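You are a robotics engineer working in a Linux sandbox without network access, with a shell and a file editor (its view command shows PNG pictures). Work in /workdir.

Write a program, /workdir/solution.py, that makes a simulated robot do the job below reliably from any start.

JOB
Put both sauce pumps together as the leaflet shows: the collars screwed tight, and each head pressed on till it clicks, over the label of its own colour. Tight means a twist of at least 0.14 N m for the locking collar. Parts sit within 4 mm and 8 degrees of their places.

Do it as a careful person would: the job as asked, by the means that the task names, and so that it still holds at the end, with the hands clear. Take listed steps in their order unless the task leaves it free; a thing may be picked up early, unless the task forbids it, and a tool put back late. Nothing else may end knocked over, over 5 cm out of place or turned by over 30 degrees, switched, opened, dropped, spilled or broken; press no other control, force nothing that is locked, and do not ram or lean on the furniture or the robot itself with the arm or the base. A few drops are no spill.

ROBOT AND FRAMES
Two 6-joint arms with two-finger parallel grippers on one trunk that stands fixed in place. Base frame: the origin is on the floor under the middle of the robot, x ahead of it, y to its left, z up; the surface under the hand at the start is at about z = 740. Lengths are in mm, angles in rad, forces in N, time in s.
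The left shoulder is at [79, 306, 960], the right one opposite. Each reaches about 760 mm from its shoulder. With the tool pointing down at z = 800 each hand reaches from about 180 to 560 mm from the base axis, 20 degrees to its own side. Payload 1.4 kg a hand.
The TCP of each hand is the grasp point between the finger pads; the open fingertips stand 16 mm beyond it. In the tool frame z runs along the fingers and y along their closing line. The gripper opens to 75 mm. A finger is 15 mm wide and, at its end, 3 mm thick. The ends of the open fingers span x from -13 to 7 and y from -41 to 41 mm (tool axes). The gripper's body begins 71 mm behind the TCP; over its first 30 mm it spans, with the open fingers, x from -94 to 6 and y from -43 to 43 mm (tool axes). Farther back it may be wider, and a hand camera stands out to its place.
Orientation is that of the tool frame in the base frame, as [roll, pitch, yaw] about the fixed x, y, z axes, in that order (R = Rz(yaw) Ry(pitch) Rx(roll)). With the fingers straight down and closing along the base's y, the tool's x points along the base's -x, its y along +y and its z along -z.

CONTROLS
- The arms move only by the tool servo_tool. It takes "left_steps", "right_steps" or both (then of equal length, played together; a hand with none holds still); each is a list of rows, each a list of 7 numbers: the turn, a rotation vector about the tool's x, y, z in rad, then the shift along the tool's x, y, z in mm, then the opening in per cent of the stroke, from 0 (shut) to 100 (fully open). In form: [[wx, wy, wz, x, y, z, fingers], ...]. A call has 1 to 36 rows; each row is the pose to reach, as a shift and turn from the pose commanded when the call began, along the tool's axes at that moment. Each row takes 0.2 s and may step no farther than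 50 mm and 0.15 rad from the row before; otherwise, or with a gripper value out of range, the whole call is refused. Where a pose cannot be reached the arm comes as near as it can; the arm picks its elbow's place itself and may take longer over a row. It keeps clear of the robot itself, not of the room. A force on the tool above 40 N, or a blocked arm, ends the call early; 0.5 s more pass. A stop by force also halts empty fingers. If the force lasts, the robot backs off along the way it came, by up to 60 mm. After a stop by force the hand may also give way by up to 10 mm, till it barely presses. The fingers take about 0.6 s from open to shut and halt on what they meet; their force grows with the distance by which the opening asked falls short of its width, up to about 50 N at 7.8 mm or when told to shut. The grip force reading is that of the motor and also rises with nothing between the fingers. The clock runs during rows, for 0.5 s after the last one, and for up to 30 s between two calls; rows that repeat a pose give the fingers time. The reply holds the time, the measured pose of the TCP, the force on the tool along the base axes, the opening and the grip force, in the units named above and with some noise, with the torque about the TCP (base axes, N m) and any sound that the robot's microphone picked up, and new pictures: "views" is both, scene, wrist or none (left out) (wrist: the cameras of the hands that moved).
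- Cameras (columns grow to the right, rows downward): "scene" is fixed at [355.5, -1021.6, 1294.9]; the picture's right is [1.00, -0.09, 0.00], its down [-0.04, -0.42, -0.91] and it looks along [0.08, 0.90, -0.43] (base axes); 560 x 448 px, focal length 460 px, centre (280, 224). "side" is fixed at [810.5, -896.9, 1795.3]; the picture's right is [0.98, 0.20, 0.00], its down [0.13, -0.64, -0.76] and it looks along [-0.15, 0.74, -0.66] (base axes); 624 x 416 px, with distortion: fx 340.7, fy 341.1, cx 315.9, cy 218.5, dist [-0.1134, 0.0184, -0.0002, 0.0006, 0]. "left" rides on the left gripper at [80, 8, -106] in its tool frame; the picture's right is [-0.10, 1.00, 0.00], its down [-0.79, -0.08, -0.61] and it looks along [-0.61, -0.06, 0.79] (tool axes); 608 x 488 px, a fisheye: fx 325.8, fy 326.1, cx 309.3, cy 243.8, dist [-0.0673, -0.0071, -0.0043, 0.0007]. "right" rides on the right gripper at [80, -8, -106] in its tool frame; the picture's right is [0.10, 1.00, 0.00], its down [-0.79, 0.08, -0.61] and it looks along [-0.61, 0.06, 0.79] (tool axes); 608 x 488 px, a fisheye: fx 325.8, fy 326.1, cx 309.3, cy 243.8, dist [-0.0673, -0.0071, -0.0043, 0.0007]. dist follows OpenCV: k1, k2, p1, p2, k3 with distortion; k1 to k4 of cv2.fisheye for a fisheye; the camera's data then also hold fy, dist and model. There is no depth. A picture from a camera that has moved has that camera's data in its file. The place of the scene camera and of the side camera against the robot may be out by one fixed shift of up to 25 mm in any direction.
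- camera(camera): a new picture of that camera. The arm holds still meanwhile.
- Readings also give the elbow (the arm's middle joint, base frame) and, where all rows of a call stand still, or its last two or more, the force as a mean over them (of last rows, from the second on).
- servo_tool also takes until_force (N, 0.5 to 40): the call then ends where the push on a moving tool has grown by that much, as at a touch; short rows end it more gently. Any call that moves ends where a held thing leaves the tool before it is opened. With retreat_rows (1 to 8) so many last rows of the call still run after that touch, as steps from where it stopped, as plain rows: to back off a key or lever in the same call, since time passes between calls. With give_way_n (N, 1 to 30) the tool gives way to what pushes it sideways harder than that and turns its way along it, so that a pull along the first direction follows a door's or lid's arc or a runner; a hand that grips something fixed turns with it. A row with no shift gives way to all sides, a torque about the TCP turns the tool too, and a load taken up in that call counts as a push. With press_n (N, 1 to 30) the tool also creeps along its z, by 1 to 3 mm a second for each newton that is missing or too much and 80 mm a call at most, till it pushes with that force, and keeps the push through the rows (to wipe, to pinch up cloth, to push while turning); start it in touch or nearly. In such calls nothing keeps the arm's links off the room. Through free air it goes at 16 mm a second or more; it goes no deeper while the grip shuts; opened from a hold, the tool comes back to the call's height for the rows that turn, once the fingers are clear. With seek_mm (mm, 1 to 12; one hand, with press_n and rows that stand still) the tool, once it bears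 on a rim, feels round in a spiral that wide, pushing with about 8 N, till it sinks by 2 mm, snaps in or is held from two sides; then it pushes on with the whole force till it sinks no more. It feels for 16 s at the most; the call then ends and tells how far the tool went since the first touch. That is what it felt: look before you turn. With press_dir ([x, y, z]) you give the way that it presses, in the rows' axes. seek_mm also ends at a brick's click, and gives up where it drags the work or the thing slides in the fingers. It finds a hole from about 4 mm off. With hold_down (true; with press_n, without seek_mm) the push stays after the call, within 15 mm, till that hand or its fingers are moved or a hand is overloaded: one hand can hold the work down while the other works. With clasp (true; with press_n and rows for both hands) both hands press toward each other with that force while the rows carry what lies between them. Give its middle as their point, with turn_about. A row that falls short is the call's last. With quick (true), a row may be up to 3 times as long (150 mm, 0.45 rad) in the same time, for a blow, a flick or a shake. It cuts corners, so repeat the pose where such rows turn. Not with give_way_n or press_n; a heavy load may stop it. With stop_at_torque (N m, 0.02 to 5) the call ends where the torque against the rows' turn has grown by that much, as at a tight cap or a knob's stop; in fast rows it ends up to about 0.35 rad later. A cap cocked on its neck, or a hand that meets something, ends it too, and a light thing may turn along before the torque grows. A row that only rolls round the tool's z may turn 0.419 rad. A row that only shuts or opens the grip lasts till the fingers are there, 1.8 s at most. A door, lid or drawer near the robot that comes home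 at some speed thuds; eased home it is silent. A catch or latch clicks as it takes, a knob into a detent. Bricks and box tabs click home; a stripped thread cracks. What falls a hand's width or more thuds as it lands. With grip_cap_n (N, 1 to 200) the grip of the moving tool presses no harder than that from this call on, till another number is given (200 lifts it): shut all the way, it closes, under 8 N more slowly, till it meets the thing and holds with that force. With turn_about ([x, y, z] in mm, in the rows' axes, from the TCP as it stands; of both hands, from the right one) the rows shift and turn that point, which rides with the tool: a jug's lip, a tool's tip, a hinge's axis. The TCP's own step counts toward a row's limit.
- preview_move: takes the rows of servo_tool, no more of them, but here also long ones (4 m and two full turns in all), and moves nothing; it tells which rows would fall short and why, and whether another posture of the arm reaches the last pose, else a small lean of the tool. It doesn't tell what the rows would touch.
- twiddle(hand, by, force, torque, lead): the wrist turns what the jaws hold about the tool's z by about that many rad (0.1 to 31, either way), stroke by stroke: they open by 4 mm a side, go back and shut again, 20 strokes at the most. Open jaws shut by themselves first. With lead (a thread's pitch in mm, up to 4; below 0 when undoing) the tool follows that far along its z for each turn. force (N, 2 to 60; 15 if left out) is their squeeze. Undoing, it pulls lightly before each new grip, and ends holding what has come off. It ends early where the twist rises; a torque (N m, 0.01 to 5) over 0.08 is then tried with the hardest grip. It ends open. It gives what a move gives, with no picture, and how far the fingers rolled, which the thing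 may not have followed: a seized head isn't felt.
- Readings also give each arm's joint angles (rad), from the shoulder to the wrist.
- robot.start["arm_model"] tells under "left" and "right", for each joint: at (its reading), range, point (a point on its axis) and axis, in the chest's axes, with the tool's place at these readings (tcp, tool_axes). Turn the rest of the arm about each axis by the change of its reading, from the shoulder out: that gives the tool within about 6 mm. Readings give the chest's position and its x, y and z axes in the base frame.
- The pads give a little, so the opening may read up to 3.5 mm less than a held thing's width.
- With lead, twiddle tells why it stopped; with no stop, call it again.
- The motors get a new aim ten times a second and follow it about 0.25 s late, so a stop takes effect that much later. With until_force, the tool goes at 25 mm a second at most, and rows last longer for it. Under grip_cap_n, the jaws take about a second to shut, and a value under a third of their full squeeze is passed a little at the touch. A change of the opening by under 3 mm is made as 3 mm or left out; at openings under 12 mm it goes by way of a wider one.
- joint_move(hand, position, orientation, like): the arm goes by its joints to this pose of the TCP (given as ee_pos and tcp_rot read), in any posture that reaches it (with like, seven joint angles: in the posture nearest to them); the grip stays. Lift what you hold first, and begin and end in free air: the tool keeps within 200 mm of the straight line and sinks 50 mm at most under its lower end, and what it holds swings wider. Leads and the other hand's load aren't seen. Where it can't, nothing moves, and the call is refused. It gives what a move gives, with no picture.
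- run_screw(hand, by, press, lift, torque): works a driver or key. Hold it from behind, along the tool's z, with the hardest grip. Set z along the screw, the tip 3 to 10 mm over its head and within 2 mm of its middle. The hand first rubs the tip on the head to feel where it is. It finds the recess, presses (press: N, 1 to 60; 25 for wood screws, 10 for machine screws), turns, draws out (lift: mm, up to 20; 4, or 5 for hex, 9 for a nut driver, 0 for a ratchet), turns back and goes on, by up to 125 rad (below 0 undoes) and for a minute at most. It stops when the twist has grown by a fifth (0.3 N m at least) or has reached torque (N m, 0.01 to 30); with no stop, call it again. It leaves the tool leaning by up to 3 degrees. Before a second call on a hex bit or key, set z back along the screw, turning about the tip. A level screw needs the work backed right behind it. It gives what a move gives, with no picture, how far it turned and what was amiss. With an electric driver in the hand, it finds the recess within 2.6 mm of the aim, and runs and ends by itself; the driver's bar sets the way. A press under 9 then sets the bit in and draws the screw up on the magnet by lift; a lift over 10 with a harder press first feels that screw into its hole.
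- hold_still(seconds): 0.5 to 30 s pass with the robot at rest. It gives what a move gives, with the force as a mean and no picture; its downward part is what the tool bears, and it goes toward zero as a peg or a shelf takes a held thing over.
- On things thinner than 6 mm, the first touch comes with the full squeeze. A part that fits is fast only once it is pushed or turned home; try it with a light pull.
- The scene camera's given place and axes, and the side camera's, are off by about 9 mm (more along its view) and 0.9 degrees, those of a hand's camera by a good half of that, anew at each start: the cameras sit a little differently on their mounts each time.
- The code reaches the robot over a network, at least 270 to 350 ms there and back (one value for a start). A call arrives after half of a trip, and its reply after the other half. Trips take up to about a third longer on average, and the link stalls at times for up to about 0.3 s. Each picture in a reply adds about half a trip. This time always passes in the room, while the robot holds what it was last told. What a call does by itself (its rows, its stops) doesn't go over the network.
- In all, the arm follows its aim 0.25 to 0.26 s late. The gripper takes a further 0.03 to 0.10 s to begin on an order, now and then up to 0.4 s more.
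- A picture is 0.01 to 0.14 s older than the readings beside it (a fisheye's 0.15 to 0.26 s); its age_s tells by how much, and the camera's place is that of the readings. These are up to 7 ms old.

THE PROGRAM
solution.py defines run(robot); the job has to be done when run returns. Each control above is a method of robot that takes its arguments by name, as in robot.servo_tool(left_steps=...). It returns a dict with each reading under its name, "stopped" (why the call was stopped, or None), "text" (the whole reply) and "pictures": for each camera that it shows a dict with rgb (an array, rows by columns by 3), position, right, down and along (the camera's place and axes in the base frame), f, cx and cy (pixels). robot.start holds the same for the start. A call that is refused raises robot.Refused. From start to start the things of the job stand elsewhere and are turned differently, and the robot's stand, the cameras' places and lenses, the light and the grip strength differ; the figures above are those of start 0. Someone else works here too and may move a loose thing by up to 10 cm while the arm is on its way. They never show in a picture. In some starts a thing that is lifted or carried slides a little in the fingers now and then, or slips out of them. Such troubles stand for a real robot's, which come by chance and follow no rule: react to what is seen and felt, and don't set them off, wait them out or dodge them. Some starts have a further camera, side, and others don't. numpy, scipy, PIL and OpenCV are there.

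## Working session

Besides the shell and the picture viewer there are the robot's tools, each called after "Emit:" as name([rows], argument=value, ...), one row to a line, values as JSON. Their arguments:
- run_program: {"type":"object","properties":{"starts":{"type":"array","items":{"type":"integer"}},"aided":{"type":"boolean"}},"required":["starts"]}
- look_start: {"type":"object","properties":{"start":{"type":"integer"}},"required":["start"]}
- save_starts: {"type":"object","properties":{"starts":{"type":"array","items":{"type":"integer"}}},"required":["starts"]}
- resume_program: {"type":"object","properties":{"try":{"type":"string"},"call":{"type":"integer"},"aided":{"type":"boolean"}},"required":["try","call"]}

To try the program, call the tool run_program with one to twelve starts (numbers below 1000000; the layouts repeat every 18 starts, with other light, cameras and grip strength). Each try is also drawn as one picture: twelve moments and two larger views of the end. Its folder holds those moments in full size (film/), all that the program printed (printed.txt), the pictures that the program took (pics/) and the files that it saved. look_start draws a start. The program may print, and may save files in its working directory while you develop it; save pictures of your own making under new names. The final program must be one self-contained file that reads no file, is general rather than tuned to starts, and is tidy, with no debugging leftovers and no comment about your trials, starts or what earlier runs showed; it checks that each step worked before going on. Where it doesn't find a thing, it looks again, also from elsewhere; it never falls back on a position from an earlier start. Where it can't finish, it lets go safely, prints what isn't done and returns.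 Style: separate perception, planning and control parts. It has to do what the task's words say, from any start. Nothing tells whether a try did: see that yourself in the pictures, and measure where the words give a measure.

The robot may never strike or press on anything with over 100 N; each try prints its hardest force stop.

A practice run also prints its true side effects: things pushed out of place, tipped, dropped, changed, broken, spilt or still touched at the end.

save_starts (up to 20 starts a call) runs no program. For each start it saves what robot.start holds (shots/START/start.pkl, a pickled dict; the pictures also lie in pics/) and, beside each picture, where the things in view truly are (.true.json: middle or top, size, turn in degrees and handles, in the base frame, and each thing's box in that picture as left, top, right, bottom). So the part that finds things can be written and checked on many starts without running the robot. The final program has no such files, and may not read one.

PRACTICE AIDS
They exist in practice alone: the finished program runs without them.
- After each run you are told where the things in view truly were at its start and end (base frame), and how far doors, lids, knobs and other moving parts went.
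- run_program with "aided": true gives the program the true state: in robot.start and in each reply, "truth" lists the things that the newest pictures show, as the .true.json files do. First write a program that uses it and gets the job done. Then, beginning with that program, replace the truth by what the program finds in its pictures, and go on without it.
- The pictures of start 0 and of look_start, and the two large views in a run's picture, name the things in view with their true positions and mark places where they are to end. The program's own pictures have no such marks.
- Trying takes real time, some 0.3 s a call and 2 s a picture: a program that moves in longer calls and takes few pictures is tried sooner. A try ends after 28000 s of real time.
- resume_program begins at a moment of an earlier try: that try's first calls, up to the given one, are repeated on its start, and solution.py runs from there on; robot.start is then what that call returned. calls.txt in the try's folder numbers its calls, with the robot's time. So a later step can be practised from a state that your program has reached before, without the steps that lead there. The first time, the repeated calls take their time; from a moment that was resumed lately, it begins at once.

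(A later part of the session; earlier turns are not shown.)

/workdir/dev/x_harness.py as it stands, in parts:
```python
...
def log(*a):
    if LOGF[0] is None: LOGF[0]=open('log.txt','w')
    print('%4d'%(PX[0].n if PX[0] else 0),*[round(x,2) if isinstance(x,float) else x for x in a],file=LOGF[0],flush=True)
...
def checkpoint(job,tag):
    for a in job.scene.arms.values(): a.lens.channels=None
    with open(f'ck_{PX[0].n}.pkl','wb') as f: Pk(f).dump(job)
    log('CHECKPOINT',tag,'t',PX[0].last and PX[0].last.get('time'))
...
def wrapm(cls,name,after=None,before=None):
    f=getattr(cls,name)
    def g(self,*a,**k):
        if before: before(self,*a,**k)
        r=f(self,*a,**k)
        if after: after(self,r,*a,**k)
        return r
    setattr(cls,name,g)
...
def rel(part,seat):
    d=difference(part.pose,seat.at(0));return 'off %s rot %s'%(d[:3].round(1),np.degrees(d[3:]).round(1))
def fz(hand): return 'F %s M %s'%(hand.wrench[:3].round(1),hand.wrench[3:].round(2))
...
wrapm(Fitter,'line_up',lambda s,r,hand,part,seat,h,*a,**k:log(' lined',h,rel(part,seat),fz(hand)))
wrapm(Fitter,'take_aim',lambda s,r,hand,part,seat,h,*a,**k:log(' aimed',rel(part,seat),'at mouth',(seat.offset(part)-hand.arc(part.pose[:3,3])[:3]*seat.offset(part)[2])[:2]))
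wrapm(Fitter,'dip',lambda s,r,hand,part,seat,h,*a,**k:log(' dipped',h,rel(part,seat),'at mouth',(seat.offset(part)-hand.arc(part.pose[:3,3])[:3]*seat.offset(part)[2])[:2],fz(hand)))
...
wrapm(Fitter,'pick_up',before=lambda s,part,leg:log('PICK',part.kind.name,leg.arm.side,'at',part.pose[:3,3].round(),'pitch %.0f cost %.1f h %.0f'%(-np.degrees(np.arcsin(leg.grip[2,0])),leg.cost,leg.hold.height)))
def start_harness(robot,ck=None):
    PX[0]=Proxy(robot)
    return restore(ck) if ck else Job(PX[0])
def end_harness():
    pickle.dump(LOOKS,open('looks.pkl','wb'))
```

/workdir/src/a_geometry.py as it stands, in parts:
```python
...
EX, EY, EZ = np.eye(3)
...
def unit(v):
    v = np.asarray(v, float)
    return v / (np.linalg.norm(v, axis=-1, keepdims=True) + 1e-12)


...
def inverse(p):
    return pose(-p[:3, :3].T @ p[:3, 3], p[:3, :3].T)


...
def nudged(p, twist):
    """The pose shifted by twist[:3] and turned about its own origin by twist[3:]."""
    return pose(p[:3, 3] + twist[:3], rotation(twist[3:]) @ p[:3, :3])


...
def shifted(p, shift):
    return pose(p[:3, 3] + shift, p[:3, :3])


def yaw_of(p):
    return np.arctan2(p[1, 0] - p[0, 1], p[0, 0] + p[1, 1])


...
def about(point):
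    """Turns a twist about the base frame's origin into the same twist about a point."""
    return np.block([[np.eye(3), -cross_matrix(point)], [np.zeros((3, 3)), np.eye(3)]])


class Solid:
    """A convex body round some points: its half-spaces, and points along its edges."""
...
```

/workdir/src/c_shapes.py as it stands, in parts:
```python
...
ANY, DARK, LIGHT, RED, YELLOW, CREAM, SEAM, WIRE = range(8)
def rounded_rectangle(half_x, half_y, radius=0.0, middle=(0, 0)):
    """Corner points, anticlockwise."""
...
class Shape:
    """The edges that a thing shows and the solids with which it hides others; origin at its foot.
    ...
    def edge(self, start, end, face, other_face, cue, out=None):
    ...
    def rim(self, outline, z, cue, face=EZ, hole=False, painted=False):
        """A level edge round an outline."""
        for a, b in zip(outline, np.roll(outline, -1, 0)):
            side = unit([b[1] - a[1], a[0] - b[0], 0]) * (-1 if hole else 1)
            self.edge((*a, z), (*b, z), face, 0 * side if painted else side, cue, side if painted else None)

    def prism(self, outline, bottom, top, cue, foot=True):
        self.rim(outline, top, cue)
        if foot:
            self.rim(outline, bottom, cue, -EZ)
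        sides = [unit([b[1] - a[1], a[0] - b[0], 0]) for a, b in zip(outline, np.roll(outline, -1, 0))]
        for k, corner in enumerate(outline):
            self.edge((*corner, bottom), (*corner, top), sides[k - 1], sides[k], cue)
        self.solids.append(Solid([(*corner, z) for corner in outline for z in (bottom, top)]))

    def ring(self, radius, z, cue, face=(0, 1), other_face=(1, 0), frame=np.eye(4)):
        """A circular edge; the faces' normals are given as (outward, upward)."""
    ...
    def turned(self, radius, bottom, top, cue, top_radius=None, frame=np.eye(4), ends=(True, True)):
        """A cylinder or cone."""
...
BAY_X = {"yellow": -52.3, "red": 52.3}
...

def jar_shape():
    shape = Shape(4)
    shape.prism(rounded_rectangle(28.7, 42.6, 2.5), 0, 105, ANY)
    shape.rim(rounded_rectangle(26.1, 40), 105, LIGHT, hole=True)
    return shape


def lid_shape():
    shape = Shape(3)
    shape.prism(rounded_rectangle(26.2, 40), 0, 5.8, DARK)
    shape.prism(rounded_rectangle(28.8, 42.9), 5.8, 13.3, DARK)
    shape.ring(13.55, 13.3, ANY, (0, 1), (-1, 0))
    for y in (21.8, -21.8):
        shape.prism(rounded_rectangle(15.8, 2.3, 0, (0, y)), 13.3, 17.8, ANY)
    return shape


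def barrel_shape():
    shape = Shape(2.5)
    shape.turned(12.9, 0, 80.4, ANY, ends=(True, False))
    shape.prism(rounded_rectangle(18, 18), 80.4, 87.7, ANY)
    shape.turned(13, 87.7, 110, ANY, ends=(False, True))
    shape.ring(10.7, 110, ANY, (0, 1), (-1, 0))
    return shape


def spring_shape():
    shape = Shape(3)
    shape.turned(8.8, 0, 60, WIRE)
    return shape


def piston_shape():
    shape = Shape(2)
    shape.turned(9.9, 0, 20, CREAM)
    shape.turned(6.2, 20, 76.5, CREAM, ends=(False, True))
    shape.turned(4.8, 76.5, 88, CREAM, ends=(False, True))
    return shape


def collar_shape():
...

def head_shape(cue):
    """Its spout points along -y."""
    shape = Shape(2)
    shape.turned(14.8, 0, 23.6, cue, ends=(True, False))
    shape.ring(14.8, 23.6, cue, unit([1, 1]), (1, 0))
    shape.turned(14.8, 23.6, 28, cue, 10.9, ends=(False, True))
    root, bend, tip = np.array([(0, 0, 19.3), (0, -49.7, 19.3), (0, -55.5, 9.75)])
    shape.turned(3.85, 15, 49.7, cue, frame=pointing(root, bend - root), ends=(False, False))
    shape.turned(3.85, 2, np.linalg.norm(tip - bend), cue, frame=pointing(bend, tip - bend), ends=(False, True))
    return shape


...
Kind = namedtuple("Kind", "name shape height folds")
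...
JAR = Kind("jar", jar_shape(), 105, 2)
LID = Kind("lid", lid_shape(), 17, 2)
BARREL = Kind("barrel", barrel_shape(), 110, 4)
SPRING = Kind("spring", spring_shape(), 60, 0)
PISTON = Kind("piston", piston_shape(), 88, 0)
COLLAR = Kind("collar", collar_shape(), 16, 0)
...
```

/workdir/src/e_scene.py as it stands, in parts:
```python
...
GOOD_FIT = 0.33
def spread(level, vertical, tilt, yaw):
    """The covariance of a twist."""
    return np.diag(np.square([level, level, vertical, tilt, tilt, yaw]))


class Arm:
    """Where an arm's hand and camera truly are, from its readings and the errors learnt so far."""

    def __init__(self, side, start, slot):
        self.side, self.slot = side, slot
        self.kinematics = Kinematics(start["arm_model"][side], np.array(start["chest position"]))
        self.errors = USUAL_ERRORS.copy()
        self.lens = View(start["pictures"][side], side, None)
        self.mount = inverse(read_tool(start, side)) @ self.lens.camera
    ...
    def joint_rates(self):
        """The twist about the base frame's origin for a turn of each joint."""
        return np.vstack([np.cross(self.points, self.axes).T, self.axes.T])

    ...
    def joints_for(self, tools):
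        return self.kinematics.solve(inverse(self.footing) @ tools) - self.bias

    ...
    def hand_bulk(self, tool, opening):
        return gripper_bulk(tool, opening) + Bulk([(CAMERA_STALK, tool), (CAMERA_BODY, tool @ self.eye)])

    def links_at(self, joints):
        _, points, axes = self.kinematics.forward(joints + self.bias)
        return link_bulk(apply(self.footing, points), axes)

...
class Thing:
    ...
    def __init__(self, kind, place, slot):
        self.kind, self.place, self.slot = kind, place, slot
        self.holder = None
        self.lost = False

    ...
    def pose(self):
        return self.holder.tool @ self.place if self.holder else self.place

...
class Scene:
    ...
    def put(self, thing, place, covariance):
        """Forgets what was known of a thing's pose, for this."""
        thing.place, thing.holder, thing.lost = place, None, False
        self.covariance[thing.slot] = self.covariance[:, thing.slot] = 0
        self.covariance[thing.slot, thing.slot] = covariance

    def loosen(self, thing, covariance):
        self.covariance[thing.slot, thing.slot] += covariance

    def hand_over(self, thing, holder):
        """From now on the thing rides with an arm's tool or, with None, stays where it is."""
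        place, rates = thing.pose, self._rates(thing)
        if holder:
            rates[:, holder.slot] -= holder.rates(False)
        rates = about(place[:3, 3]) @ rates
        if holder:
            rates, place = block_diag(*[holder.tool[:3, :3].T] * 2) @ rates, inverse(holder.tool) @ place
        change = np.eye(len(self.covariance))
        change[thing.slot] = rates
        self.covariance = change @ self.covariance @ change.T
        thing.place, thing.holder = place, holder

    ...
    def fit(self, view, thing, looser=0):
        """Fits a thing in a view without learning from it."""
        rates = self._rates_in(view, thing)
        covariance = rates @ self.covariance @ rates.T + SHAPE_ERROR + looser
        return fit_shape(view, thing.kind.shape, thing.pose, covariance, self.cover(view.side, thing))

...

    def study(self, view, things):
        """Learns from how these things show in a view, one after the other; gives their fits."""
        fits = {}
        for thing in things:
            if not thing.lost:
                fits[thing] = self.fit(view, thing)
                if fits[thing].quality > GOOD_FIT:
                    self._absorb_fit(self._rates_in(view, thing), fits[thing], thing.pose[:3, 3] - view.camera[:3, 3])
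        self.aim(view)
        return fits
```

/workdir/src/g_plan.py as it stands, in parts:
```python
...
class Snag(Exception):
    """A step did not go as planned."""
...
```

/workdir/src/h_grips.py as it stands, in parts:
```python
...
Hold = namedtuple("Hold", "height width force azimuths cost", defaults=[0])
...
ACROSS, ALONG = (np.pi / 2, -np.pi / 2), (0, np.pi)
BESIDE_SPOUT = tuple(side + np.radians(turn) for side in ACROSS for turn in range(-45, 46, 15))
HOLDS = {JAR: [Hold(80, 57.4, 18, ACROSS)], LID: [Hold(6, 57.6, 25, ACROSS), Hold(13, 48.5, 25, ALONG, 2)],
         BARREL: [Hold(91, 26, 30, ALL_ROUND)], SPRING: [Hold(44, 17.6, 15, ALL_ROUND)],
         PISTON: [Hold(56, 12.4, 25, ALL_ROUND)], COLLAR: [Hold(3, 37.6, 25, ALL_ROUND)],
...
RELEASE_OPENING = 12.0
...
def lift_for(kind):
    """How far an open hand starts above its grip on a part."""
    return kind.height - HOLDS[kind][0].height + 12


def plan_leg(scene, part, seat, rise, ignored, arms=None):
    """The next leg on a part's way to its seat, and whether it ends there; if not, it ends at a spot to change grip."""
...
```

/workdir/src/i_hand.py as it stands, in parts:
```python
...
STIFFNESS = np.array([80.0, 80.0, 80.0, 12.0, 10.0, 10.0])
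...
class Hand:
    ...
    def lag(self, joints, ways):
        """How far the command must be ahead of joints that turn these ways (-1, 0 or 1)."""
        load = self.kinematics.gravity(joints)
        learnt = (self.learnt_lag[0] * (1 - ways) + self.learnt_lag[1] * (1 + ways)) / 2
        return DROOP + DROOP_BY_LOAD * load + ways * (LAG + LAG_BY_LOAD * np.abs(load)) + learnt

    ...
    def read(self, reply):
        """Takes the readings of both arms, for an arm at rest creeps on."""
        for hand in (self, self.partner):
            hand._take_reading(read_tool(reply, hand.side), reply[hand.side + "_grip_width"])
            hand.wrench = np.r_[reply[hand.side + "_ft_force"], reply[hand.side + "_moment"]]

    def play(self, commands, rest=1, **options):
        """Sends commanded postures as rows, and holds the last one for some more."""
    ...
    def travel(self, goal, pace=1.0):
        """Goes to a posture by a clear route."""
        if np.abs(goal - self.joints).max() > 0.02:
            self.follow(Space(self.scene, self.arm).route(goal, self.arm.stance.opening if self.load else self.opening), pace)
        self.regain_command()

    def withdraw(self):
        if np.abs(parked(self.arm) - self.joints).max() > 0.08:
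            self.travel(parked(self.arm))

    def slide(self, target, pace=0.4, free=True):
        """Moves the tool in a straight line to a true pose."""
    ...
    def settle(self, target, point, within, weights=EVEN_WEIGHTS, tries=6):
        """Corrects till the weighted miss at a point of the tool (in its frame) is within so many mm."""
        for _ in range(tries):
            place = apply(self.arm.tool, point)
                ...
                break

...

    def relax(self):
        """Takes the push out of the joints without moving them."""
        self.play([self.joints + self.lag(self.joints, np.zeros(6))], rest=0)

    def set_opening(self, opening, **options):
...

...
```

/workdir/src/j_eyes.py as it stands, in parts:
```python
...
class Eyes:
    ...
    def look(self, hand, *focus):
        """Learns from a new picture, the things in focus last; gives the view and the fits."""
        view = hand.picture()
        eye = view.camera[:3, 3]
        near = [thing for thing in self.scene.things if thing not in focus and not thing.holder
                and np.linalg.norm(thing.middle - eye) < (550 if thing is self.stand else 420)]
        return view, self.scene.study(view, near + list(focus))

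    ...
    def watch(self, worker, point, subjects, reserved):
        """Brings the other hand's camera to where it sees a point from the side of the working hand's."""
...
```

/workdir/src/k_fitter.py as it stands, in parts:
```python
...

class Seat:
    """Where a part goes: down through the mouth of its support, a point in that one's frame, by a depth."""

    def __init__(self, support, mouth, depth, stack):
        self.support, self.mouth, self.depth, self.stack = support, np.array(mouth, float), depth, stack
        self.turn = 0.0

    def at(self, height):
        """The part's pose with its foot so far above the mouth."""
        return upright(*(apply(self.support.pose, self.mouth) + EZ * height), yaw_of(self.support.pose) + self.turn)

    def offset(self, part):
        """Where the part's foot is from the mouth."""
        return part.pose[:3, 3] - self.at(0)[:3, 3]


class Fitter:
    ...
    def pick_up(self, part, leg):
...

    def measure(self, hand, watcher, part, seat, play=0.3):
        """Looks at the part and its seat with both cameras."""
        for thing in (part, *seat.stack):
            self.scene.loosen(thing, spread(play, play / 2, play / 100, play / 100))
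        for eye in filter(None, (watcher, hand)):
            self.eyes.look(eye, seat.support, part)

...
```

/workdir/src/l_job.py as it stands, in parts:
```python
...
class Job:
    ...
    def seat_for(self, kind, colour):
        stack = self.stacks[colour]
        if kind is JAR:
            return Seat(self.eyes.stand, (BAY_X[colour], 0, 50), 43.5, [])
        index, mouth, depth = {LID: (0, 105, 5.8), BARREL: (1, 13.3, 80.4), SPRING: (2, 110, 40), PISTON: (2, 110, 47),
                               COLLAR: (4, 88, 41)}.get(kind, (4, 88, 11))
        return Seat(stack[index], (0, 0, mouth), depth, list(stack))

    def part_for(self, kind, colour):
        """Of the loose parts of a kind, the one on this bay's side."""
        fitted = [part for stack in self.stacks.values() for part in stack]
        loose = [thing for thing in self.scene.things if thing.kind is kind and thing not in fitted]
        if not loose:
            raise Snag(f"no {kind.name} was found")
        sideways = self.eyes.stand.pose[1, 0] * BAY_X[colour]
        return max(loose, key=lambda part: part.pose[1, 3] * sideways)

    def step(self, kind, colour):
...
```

View /workdir/v/a.jpg

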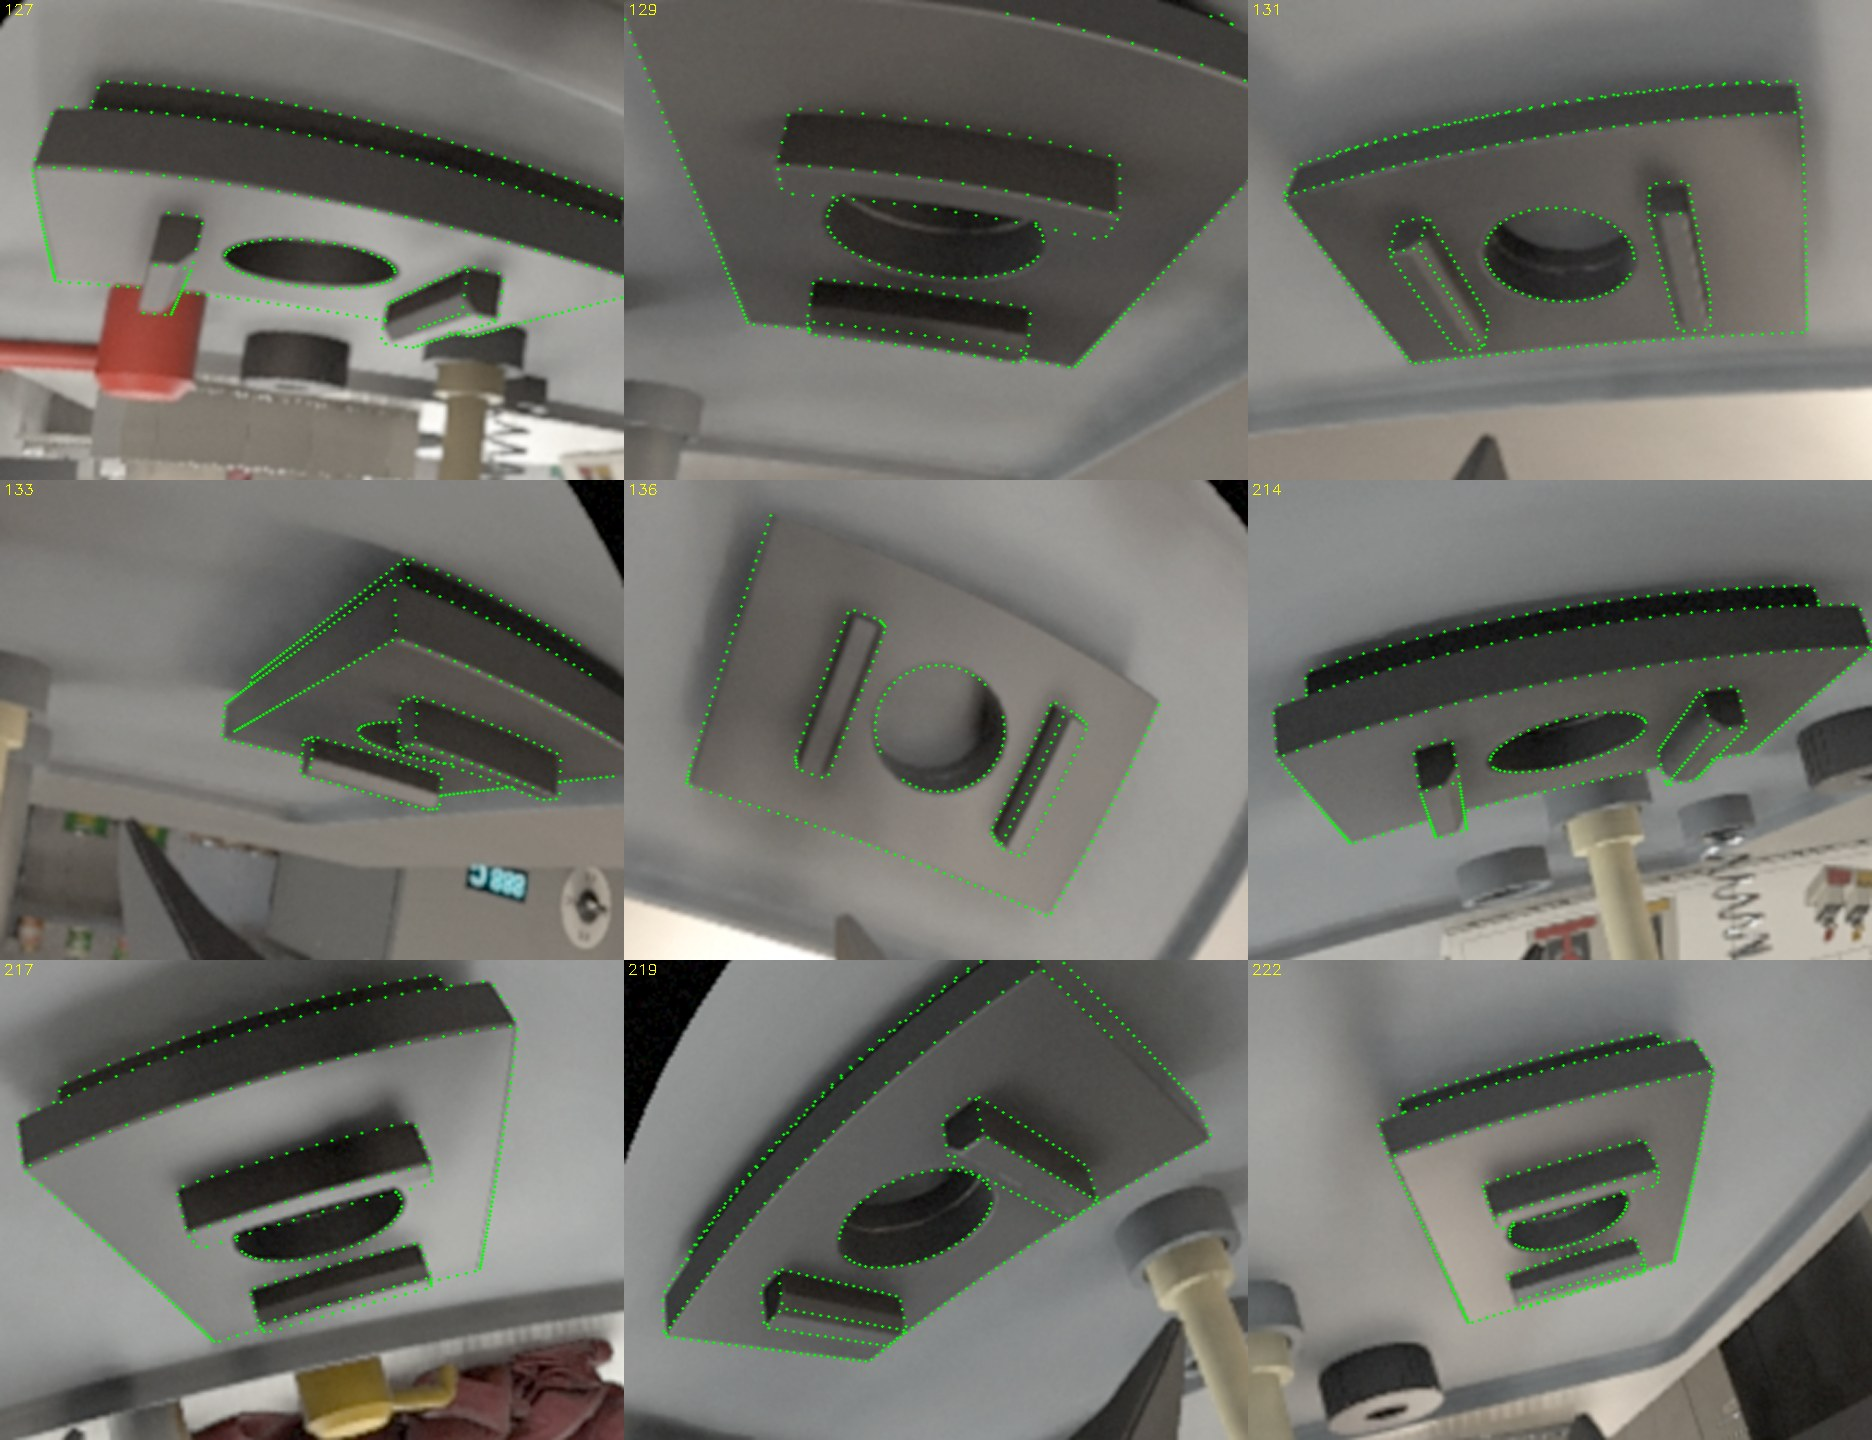

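```bash
cd /workdir; python - <<'E'
import re
def sub(f,a,b,n=1):
    s=open(f).read();assert a in s,(f,a);open(f,'w').write(s.replace(a,b,n))
f='src/c_shapes.py'
sub(f,'''    def prism(self, outline, bottom, top, cue, foot=True):
        self.rim(outline, top, cue)
        if foot:
            self.rim(outline, bottom, cue, -EZ)
        sides = [unit([b[1] - a[1], a[0] - b[0], 0]) for a, b in zip(outline, np.roll(outline, -1, 0))]
        for k, corner in enumerate(outline):
            self.edge((*corner, bottom), (*corner, top), sides[k - 1], sides[k], cue)
        self.solids.append(Solid([(*corner, z) for corner in outline for z in (bottom, top)]))
''','''    def prism(self, outline, bottom, top, cue, foot=True, top_outline=None, top_cue=None):
        top_outline = outline if top_outline is None else top_outline
        self.rim(top_outline, top, cue if top_cue is None else top_cue)
        if foot:
            self.rim(outline, bottom, cue, -EZ)
        sides = [unit([b[1] - a[1], a[0] - b[0], 0]) for a, b in zip(outline, np.roll(outline, -1, 0))]
        for k, (low, high) in enumerate(zip(outline, top_outline)):
            self.edge((*low, bottom), (*high, top), sides[k - 1], sides[k], cue)
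        self.solids.append(Solid([(*corner, bottom) for corner in outline] + [(*corner, top) for corner in top_outline]))
''')
s=open(f).read()
a=s.index('def jar_shape');b=s.index('def head_shape')
s=s[:a]+'''def jar_shape():
    shape = Shape(4)
    shape.prism(rounded_rectangle(29, 43, 2.7), 0, 105, ANY)
    shape.rim(rounded_rectangle(26.4, 40.4), 105, LIGHT, hole=True)
    return shape


def lid_shape():
    shape = Shape(3)
    shape.prism(rounded_rectangle(24.6, 38.7), 0, 6, DARK, top_outline=rounded_rectangle(25.8, 39.8))
    shape.prism(rounded_rectangle(29, 43), 6, 14, DARK, top_cue=ANY)
    shape.ring(13.4, 14, ANY, (0, 1), (-1, 0))
    for sign in (1, -1):
        shape.prism(rounded_rectangle(16, 3, 0, (0, sign * 22)), 14, 21, ANY,
                    top_outline=rounded_rectangle(16, 2, 0, (0, sign * 23)))
    return shape


def barrel_shape():
    shape = Shape(2.5)
    shape.turned(13, 0, 80, ANY, ends=(True, False))
    shape.prism(rounded_rectangle(18, 18), 80, 87.7, ANY)
    shape.turned(13.1, 87.7, 110, ANY, ends=(False, True))
    shape.ring(10.9, 110, ANY, (0, 1), (-1, 0))
    return shape


def spring_shape():
    shape = Shape(3)
    shape.turned(8.8, 0, 60, WIRE)
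    return shape


def piston_shape():
    shape = Shape(2)
    shape.turned(9.8, 0, 20, CREAM)
    shape.turned(6.05, 20, 76.7, CREAM, ends=(False, True))
    shape.turned(4.6, 76.7, 87.8, CREAM, ends=(False, True))
    return shape


def collar_shape():
    shape = Shape(2)
    shape.turned(18.9, 0, 16, DARK, ends=(True, False))
    shape.ring(18.9, 16, ANY)
    shape.ring(7, 16, ANY, (0, 1), (-1, 0))
    return shape


'''+s[b:]
s=s.replace('LID = Kind("lid", lid_shape(), 17, 2)','LID = Kind("lid", lid_shape(), 21, 2)')
open(f,'w').write(s)

f='src/e_scene.py'
sub(f,'''    def hand_over(self''','''    def jostle(self, things, pivot, covariance):
        """Allows that some things have moved together, by a twist about a pivot."""
        rates = np.zeros((len(self.covariance), 6))
        for thing in things:
            rates[thing.slot] = about(thing.pose[:3, 3] - pivot)
        self.covariance += rates @ covariance @ rates.T

    def hand_over(self''')
sub(f,'''    def study(self, view, things):
        """Learns from how these things show in a view, one after the other; gives their fits."""
        fits = {}
        for thing in things:
            if not thing.lost:
                fits[thing] = self.fit(view, thing)
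                if fits''','''    def study(self, view, things, shifty=()):
        """Learns from how these things show in a view, one after the other; gives their fits.

        The shifty ones are also looked for some way off, and taken to have moved if they fit better there.
        """
        fits = {}
        for thing in things:
            if not thing.lost:
                fits[thing] = self.fit(view, thing)
                if thing in shifty:
                    elsewhere = self.fit(view, thing, SHIFT)
                    if elsewhere.quality > max(fits[thing].quality, GOOD_FIT) + 0.07:
                        self.loosen(thing, SHIFT)
                        fits[thing] = elsewhere
                if fits''')
sub(f,'''class Arm:''','''SHIFT = spread(2.5, 2.5, 0.04, 0.04)


class Arm:''')
sub('src/j_eyes.py','self.scene.study(view, near + list(focus))','self.scene.study(view, near + list(focus), focus)')
sub('src/h_grips.py','Hold(91, 26, 30','Hold(95, 26, 30')
sub('src/h_grips.py','LID: [Hold(6, 57.6, 25, ACROSS), Hold(13, 48.5, 25, ALONG, 2)]','LID: [Hold(7, 58, 25, ACROSS), Hold(15.5, 50, 25, ALONG, 2)]')
sub('src/h_grips.py','Hold(80, 57.4, 18','Hold(80, 58, 18')

f='src/i_hand.py'
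sub(f,'''    def relax(self):''','''    def press(self, point, depth, force, rows=6):
        """Pushes a point of the tool straight down, so that it bears with about this force once it is so much lower."""
        goal = self.arm.joints_for(shifted(self.arm.tool, -EZ * max(depth, 1))) - self.arm.joints_for(self.arm.tool)
        if np.isnan(goal).any():
            raise Snag(f"the {self.side} arm cannot reach there")
        ways = np.where(np.abs(goal) > 0.15 * np.abs(goal).max(), np.sign(goal), 0)
        start = self.joints + self.lag(self.joints, ways)
        effort = -force / 1000 * (about(point) @ self.arm.joint_rates())[2] / STIFFNESS
        return self.play(np.vstack([np.linspace(start, start + goal, 2 + int(depth / 4)),
                                    np.linspace(start + goal, start + goal + effort, rows)]), rest=2)

    def relax(self):''')

s=open('src/k_fitter.py').read()
a=s.index('    def measure(')
s=s[:a]+'''    def measure(self, hand, watcher, part, seat, touched=False):
        """Looks at the part and its seat with both cameras."""
        self.scene.loosen(part, TOUCHED if touched else UNTOUCHED)
        if touched and seat.stack:
            self.scene.jostle(seat.stack, seat.stack[0].pose[:3, 3], spread(0.7, 0.1, 0.008, 0.012))
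            self.scene.loosen(seat.support, TOUCHED)
        for eye in filter(None, (watcher, hand)):
            self.eyes.look(eye, seat.support, part)

    def line_up(self, hand, part, seat, height, within):
        hand.settle(seat.at(height) @ inverse(part.place), part.place[:3, 3], within, aim_weights(part.kind))

    def take_aim(self, hand, part, seat, within, bias=np.zeros(3)):
        """Puts the part on the shoulder's arc through the mouth, a little over it."""
        arc = hand.arc(part.pose[:3, 3])
        along_arc = np.eye(6) - np.outer(arc * (1, 1, 0, 1, 1, 1), np.eye(6)[2])
        target = shifted(nudged(seat.at(0), arc * HOVER), bias) @ inverse(part.place)
        hand.settle(target, part.place[:3, 3], within, aim_weights(part.kind) @ along_arc, 10)

    def lower(self, hand, part, seat, height, pace=0.25):
        hand.slide(seat.at(height) @ inverse(part.place), pace, free=height > 0)

    def dip(self, hand, part, seat, depth):
        hand.dip(part.pose[:3, 3], depth)

    def press(self, hand, part, seat, depth, force):
        hand.press(part.pose[:3, 3], depth, force)

    def bring(self, hand, part, seat):
        """Carries a part to just above its seat; gives the hand that watches it there, if any can."""
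        hand.travel(hand.arm.joints_for(seat.at(16) @ inverse(part.place)))
        seated = seat.at(-seat.depth) @ inverse(part.place)
        reserved = hand.arm.hand_bulk(seated, hand.arm.stance.opening) + hand.arm.links_at(hand.arm.joints_for(seated))
        watcher = self.eyes.watch(hand, seat.at(5)[:3, 3], (part, seat.support, *seat.stack), reserved)
        self.measure(hand, watcher, part, seat, True)
        return watcher

    def enter(self, hand, watcher, part, seat):
        """Gets the part's foot into the mouth."""
        self.lower(hand, part, seat, HOVER + 3)
        for _ in range(5):
            self.take_aim(hand, part, seat, 1.2)
            self.measure(hand, watcher, part, seat)
            self.take_aim(hand, part, seat, 0.5)
            self.dip(hand, part, seat, seat.offset(part)[2] + 8)
            self.measure(hand, watcher, part, seat, True)
            if seat.offset(part)[2] < -2.5:
                return
            self.dip(hand, part, seat, seat.offset(part)[2] - HOVER)
        raise Snag(f"the {part.kind.name} does not go in")

    def let_go(self, hand, part, hold):
        hand.relax()
        self.scene.hand_over(part, None)
        hand.set_opening(hold.width + RELEASE_OPENING)
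        hand.slide(shifted(hand.arm.tool, EZ * lift_for(part.kind)))
        self.scene.loosen(part, spread(1.0, 1.5, 0.015, 0.02))

    def install(self, part, seat):
        leg, _ = plan_leg(self.scene, part, seat.at(-seat.depth), seat.depth + 16, seat.stack)
        hand = self.hands[leg.arm.side]
        seat.turn += yaw_of(leg.goal) - yaw_of(seat.at(0))
        self.pick_up(part, leg)
        watcher = self.bring(hand, part, seat)
        self.enter(hand, watcher, part, seat)
        if seat.depth > 20:
            self.lower(hand, part, seat, -seat.depth + 13)
            self.measure(hand, watcher, part, seat, True)
            self.line_up(hand, part, seat, -seat.depth + 12, 1.5)
        self.press(hand, part, seat, seat.depth + seat.offset(part)[2], seat.force)
        self.measure(hand, watcher, part, seat, True)
        self.let_go(hand, part, leg.hold)
        if part.kind is SPRING:
            self.scene.put(part, seat.at(-107), spread(0.5, 0.5, 0.001, 0.001))
        self.measure(hand, watcher, part, seat, True)
        if watcher:
            watcher.withdraw()
'''
s=s.replace('''class Seat:''','''HOVER = 5.0
UNTOUCHED = spread(0.1, 0.1, 0.002, 0.002)
TOUCHED = spread(0.5, 0.7, 0.01, 0.01)


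def aim_weights(kind):
    """How many mm of miss at the mouth each part of a twist counts for."""
    return np.diag([1, 1, 0.3, 14, 14, 80 / kind.folds if kind.folds else 3])


class Seat:''')
s=s.replace('''    def __init__(self, support, mouth, depth, stack):
        self.support, self.mouth, self.depth, self.stack = support, np.array(mouth, float), depth, stack
''','''    def __init__(self, support, mouth, depth, force, stack):
        self.support, self.mouth, self.depth, self.force, self.stack = support, np.array(mouth, float), depth, force, stack
''')
open('src/k_fitter.py','w').write(s)
f='src/l_job.py'
s=open(f).read();a=s.index('            return Seat(self.eyes.stand');b=s.index('    def part_for')
s=s[:a]+'''            return Seat(self.eyes.stand, (BAY_X[colour], 0, 50), 44, 3, [])
        index, mouth, depth, force = {LID: (0, 105, 6, 8), BARREL: (1, 14, 80, 5), SPRING: (2, 110, 40, 0),
                                      PISTON: (2, 110, 47, 0), COLLAR: (4, 88, 41, 0)}.get(kind, (4, 88, 11, 0))
        return Seat(stack[index], (0, 0, mouth), depth, force, list(stack))

'''+s[b:]
open(f,'w').write(s)
sub('dev/x_harness.py',"wrapm(Fitter,'take_aim',lambda s,r,hand,part,seat,h,*a,**k:","wrapm(Fitter,'press',lambda s,r,hand,part,seat,*a,**k:log(' pressed',a,rel(part,seat),fz(hand)))\nwrapm(Fitter,'take_aim',lambda s,r,hand,part,seat,h,*a,**k:")
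sub('dev/x_harness.py',"def start_harness","""def log_loosen(s,t,c):
    if c is SHIFT: log('   SHIFTED',t.kind.name)
wrapm(Scene,'loosen',before=log_loosen)
def start_harness""")
E
cat > dev/x_a.py <<'E'
def run(robot):
    job=start_harness(robot,'/workdir/runs/013_start0/ck_95.pkl')
    try:
        for kind in (LID,BARREL,SPRING,PISTON):
            for c in ('yellow','red'):
                job.step(kind,c);checkpoint(job,kind.name+c)
    except Exception:
        log(traceback.format_exc())
    end_harness()
E
dev/build.sh dev/x_harness.py dev/x_a.py
```

```text
2104 solution.py
```

Emit:
resume_program(try="013_start0", call=95)

```text
start 0: the program ran to its end; ended at 911 s after 470 calls; force stops 0; side effects: none; picture: runs/016_start0/film.png
truly, at the start (base frame, mm): sauce pump stand middle [361.0, -27.0, 765.0], turned -18.0 degrees; sauce jar middle [498.0, 384.0, 796.0], turned -98.0 degrees; jar lid middle [350.0, 403.0, 754.0], turned -98.0 degrees; pump barrel middle [502.0, 300.0, 799.0], turned -98.0 degrees; pump spring middle [453.0, 233.0, 774.0], turned -98.0 degrees; pump piston middle [408.0, 313.0, 788.0], turned -98.0 degrees; sauce jar middle [506.0, -378.0, 796.0], turned 88.0 degrees; jar lid middle [336.0, -351.0, 754.0], turned 16.0 degrees; pump barrel middle [299.0, -495.0, 795.0], turned 175.0 degrees; pump spring middle [463.0, -240.0, 774.0], turned -90.0 degrees; pump piston middle [408.0, -313.0, 788.0], turned -90.0 degrees; locking collar middle [364.0, 250.0, 752.0], turned -8.0 degrees; yellow pump head middle [384.0, -502.0, 754.0], turned 60.0 degrees; locking collar middle [373.0, -245.0, 752.0], turned 0.0 degrees; red pump head middle [295.0, 310.0, 758.0], turned -98.0 degrees; left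 sauce pump tray middle [405.0, 326.0, 749.0], turned -98.0 degrees
truly, at the end (base frame, mm): sauce pump stand middle [361.0, -27.0, 765.0], turned -18.0 degrees; sauce jar middle [312.0, -12.0, 798.0], turned 162.0 degrees; jar lid middle [312.0, -12.0, 855.0], turned 164.0 degrees; pump barrel middle [313.0, -11.0, 834.0], turned -107.0 degrees; pump piston middle [313.0, -11.0, 896.0], turned -145.0 degrees; sauce jar middle [411.0, -45.0, 798.0], turned 162.0 degrees; jar lid middle [412.0, -47.0, 855.0], turned 162.0 degrees; pump barrel middle [412.0, -47.0, 834.0], turned -109.0 degrees; pump spring middle [412.0, -48.0, 815.0], turned -71.0 degrees; pump piston middle [412.0, -47.0, 891.0], turned -47.0 degrees; locking collar middle [365.0, 250.0, 752.0], turned -8.0 degrees; yellow pump head middle [384.0, -502.0, 754.0], turned 60.0 degrees; locking collar middle [373.0, -245.0, 752.0], turned 0.0 degrees; red pump head middle [295.0, 310.0, 758.0], turned -98.0 degrees; left sauce pump tray middle [405.0, 326.0, 749.0], turned -98.0 degrees; right sauce pump tray middle [403.0, -325.0, 749.0], turned -90.0 degrees
```

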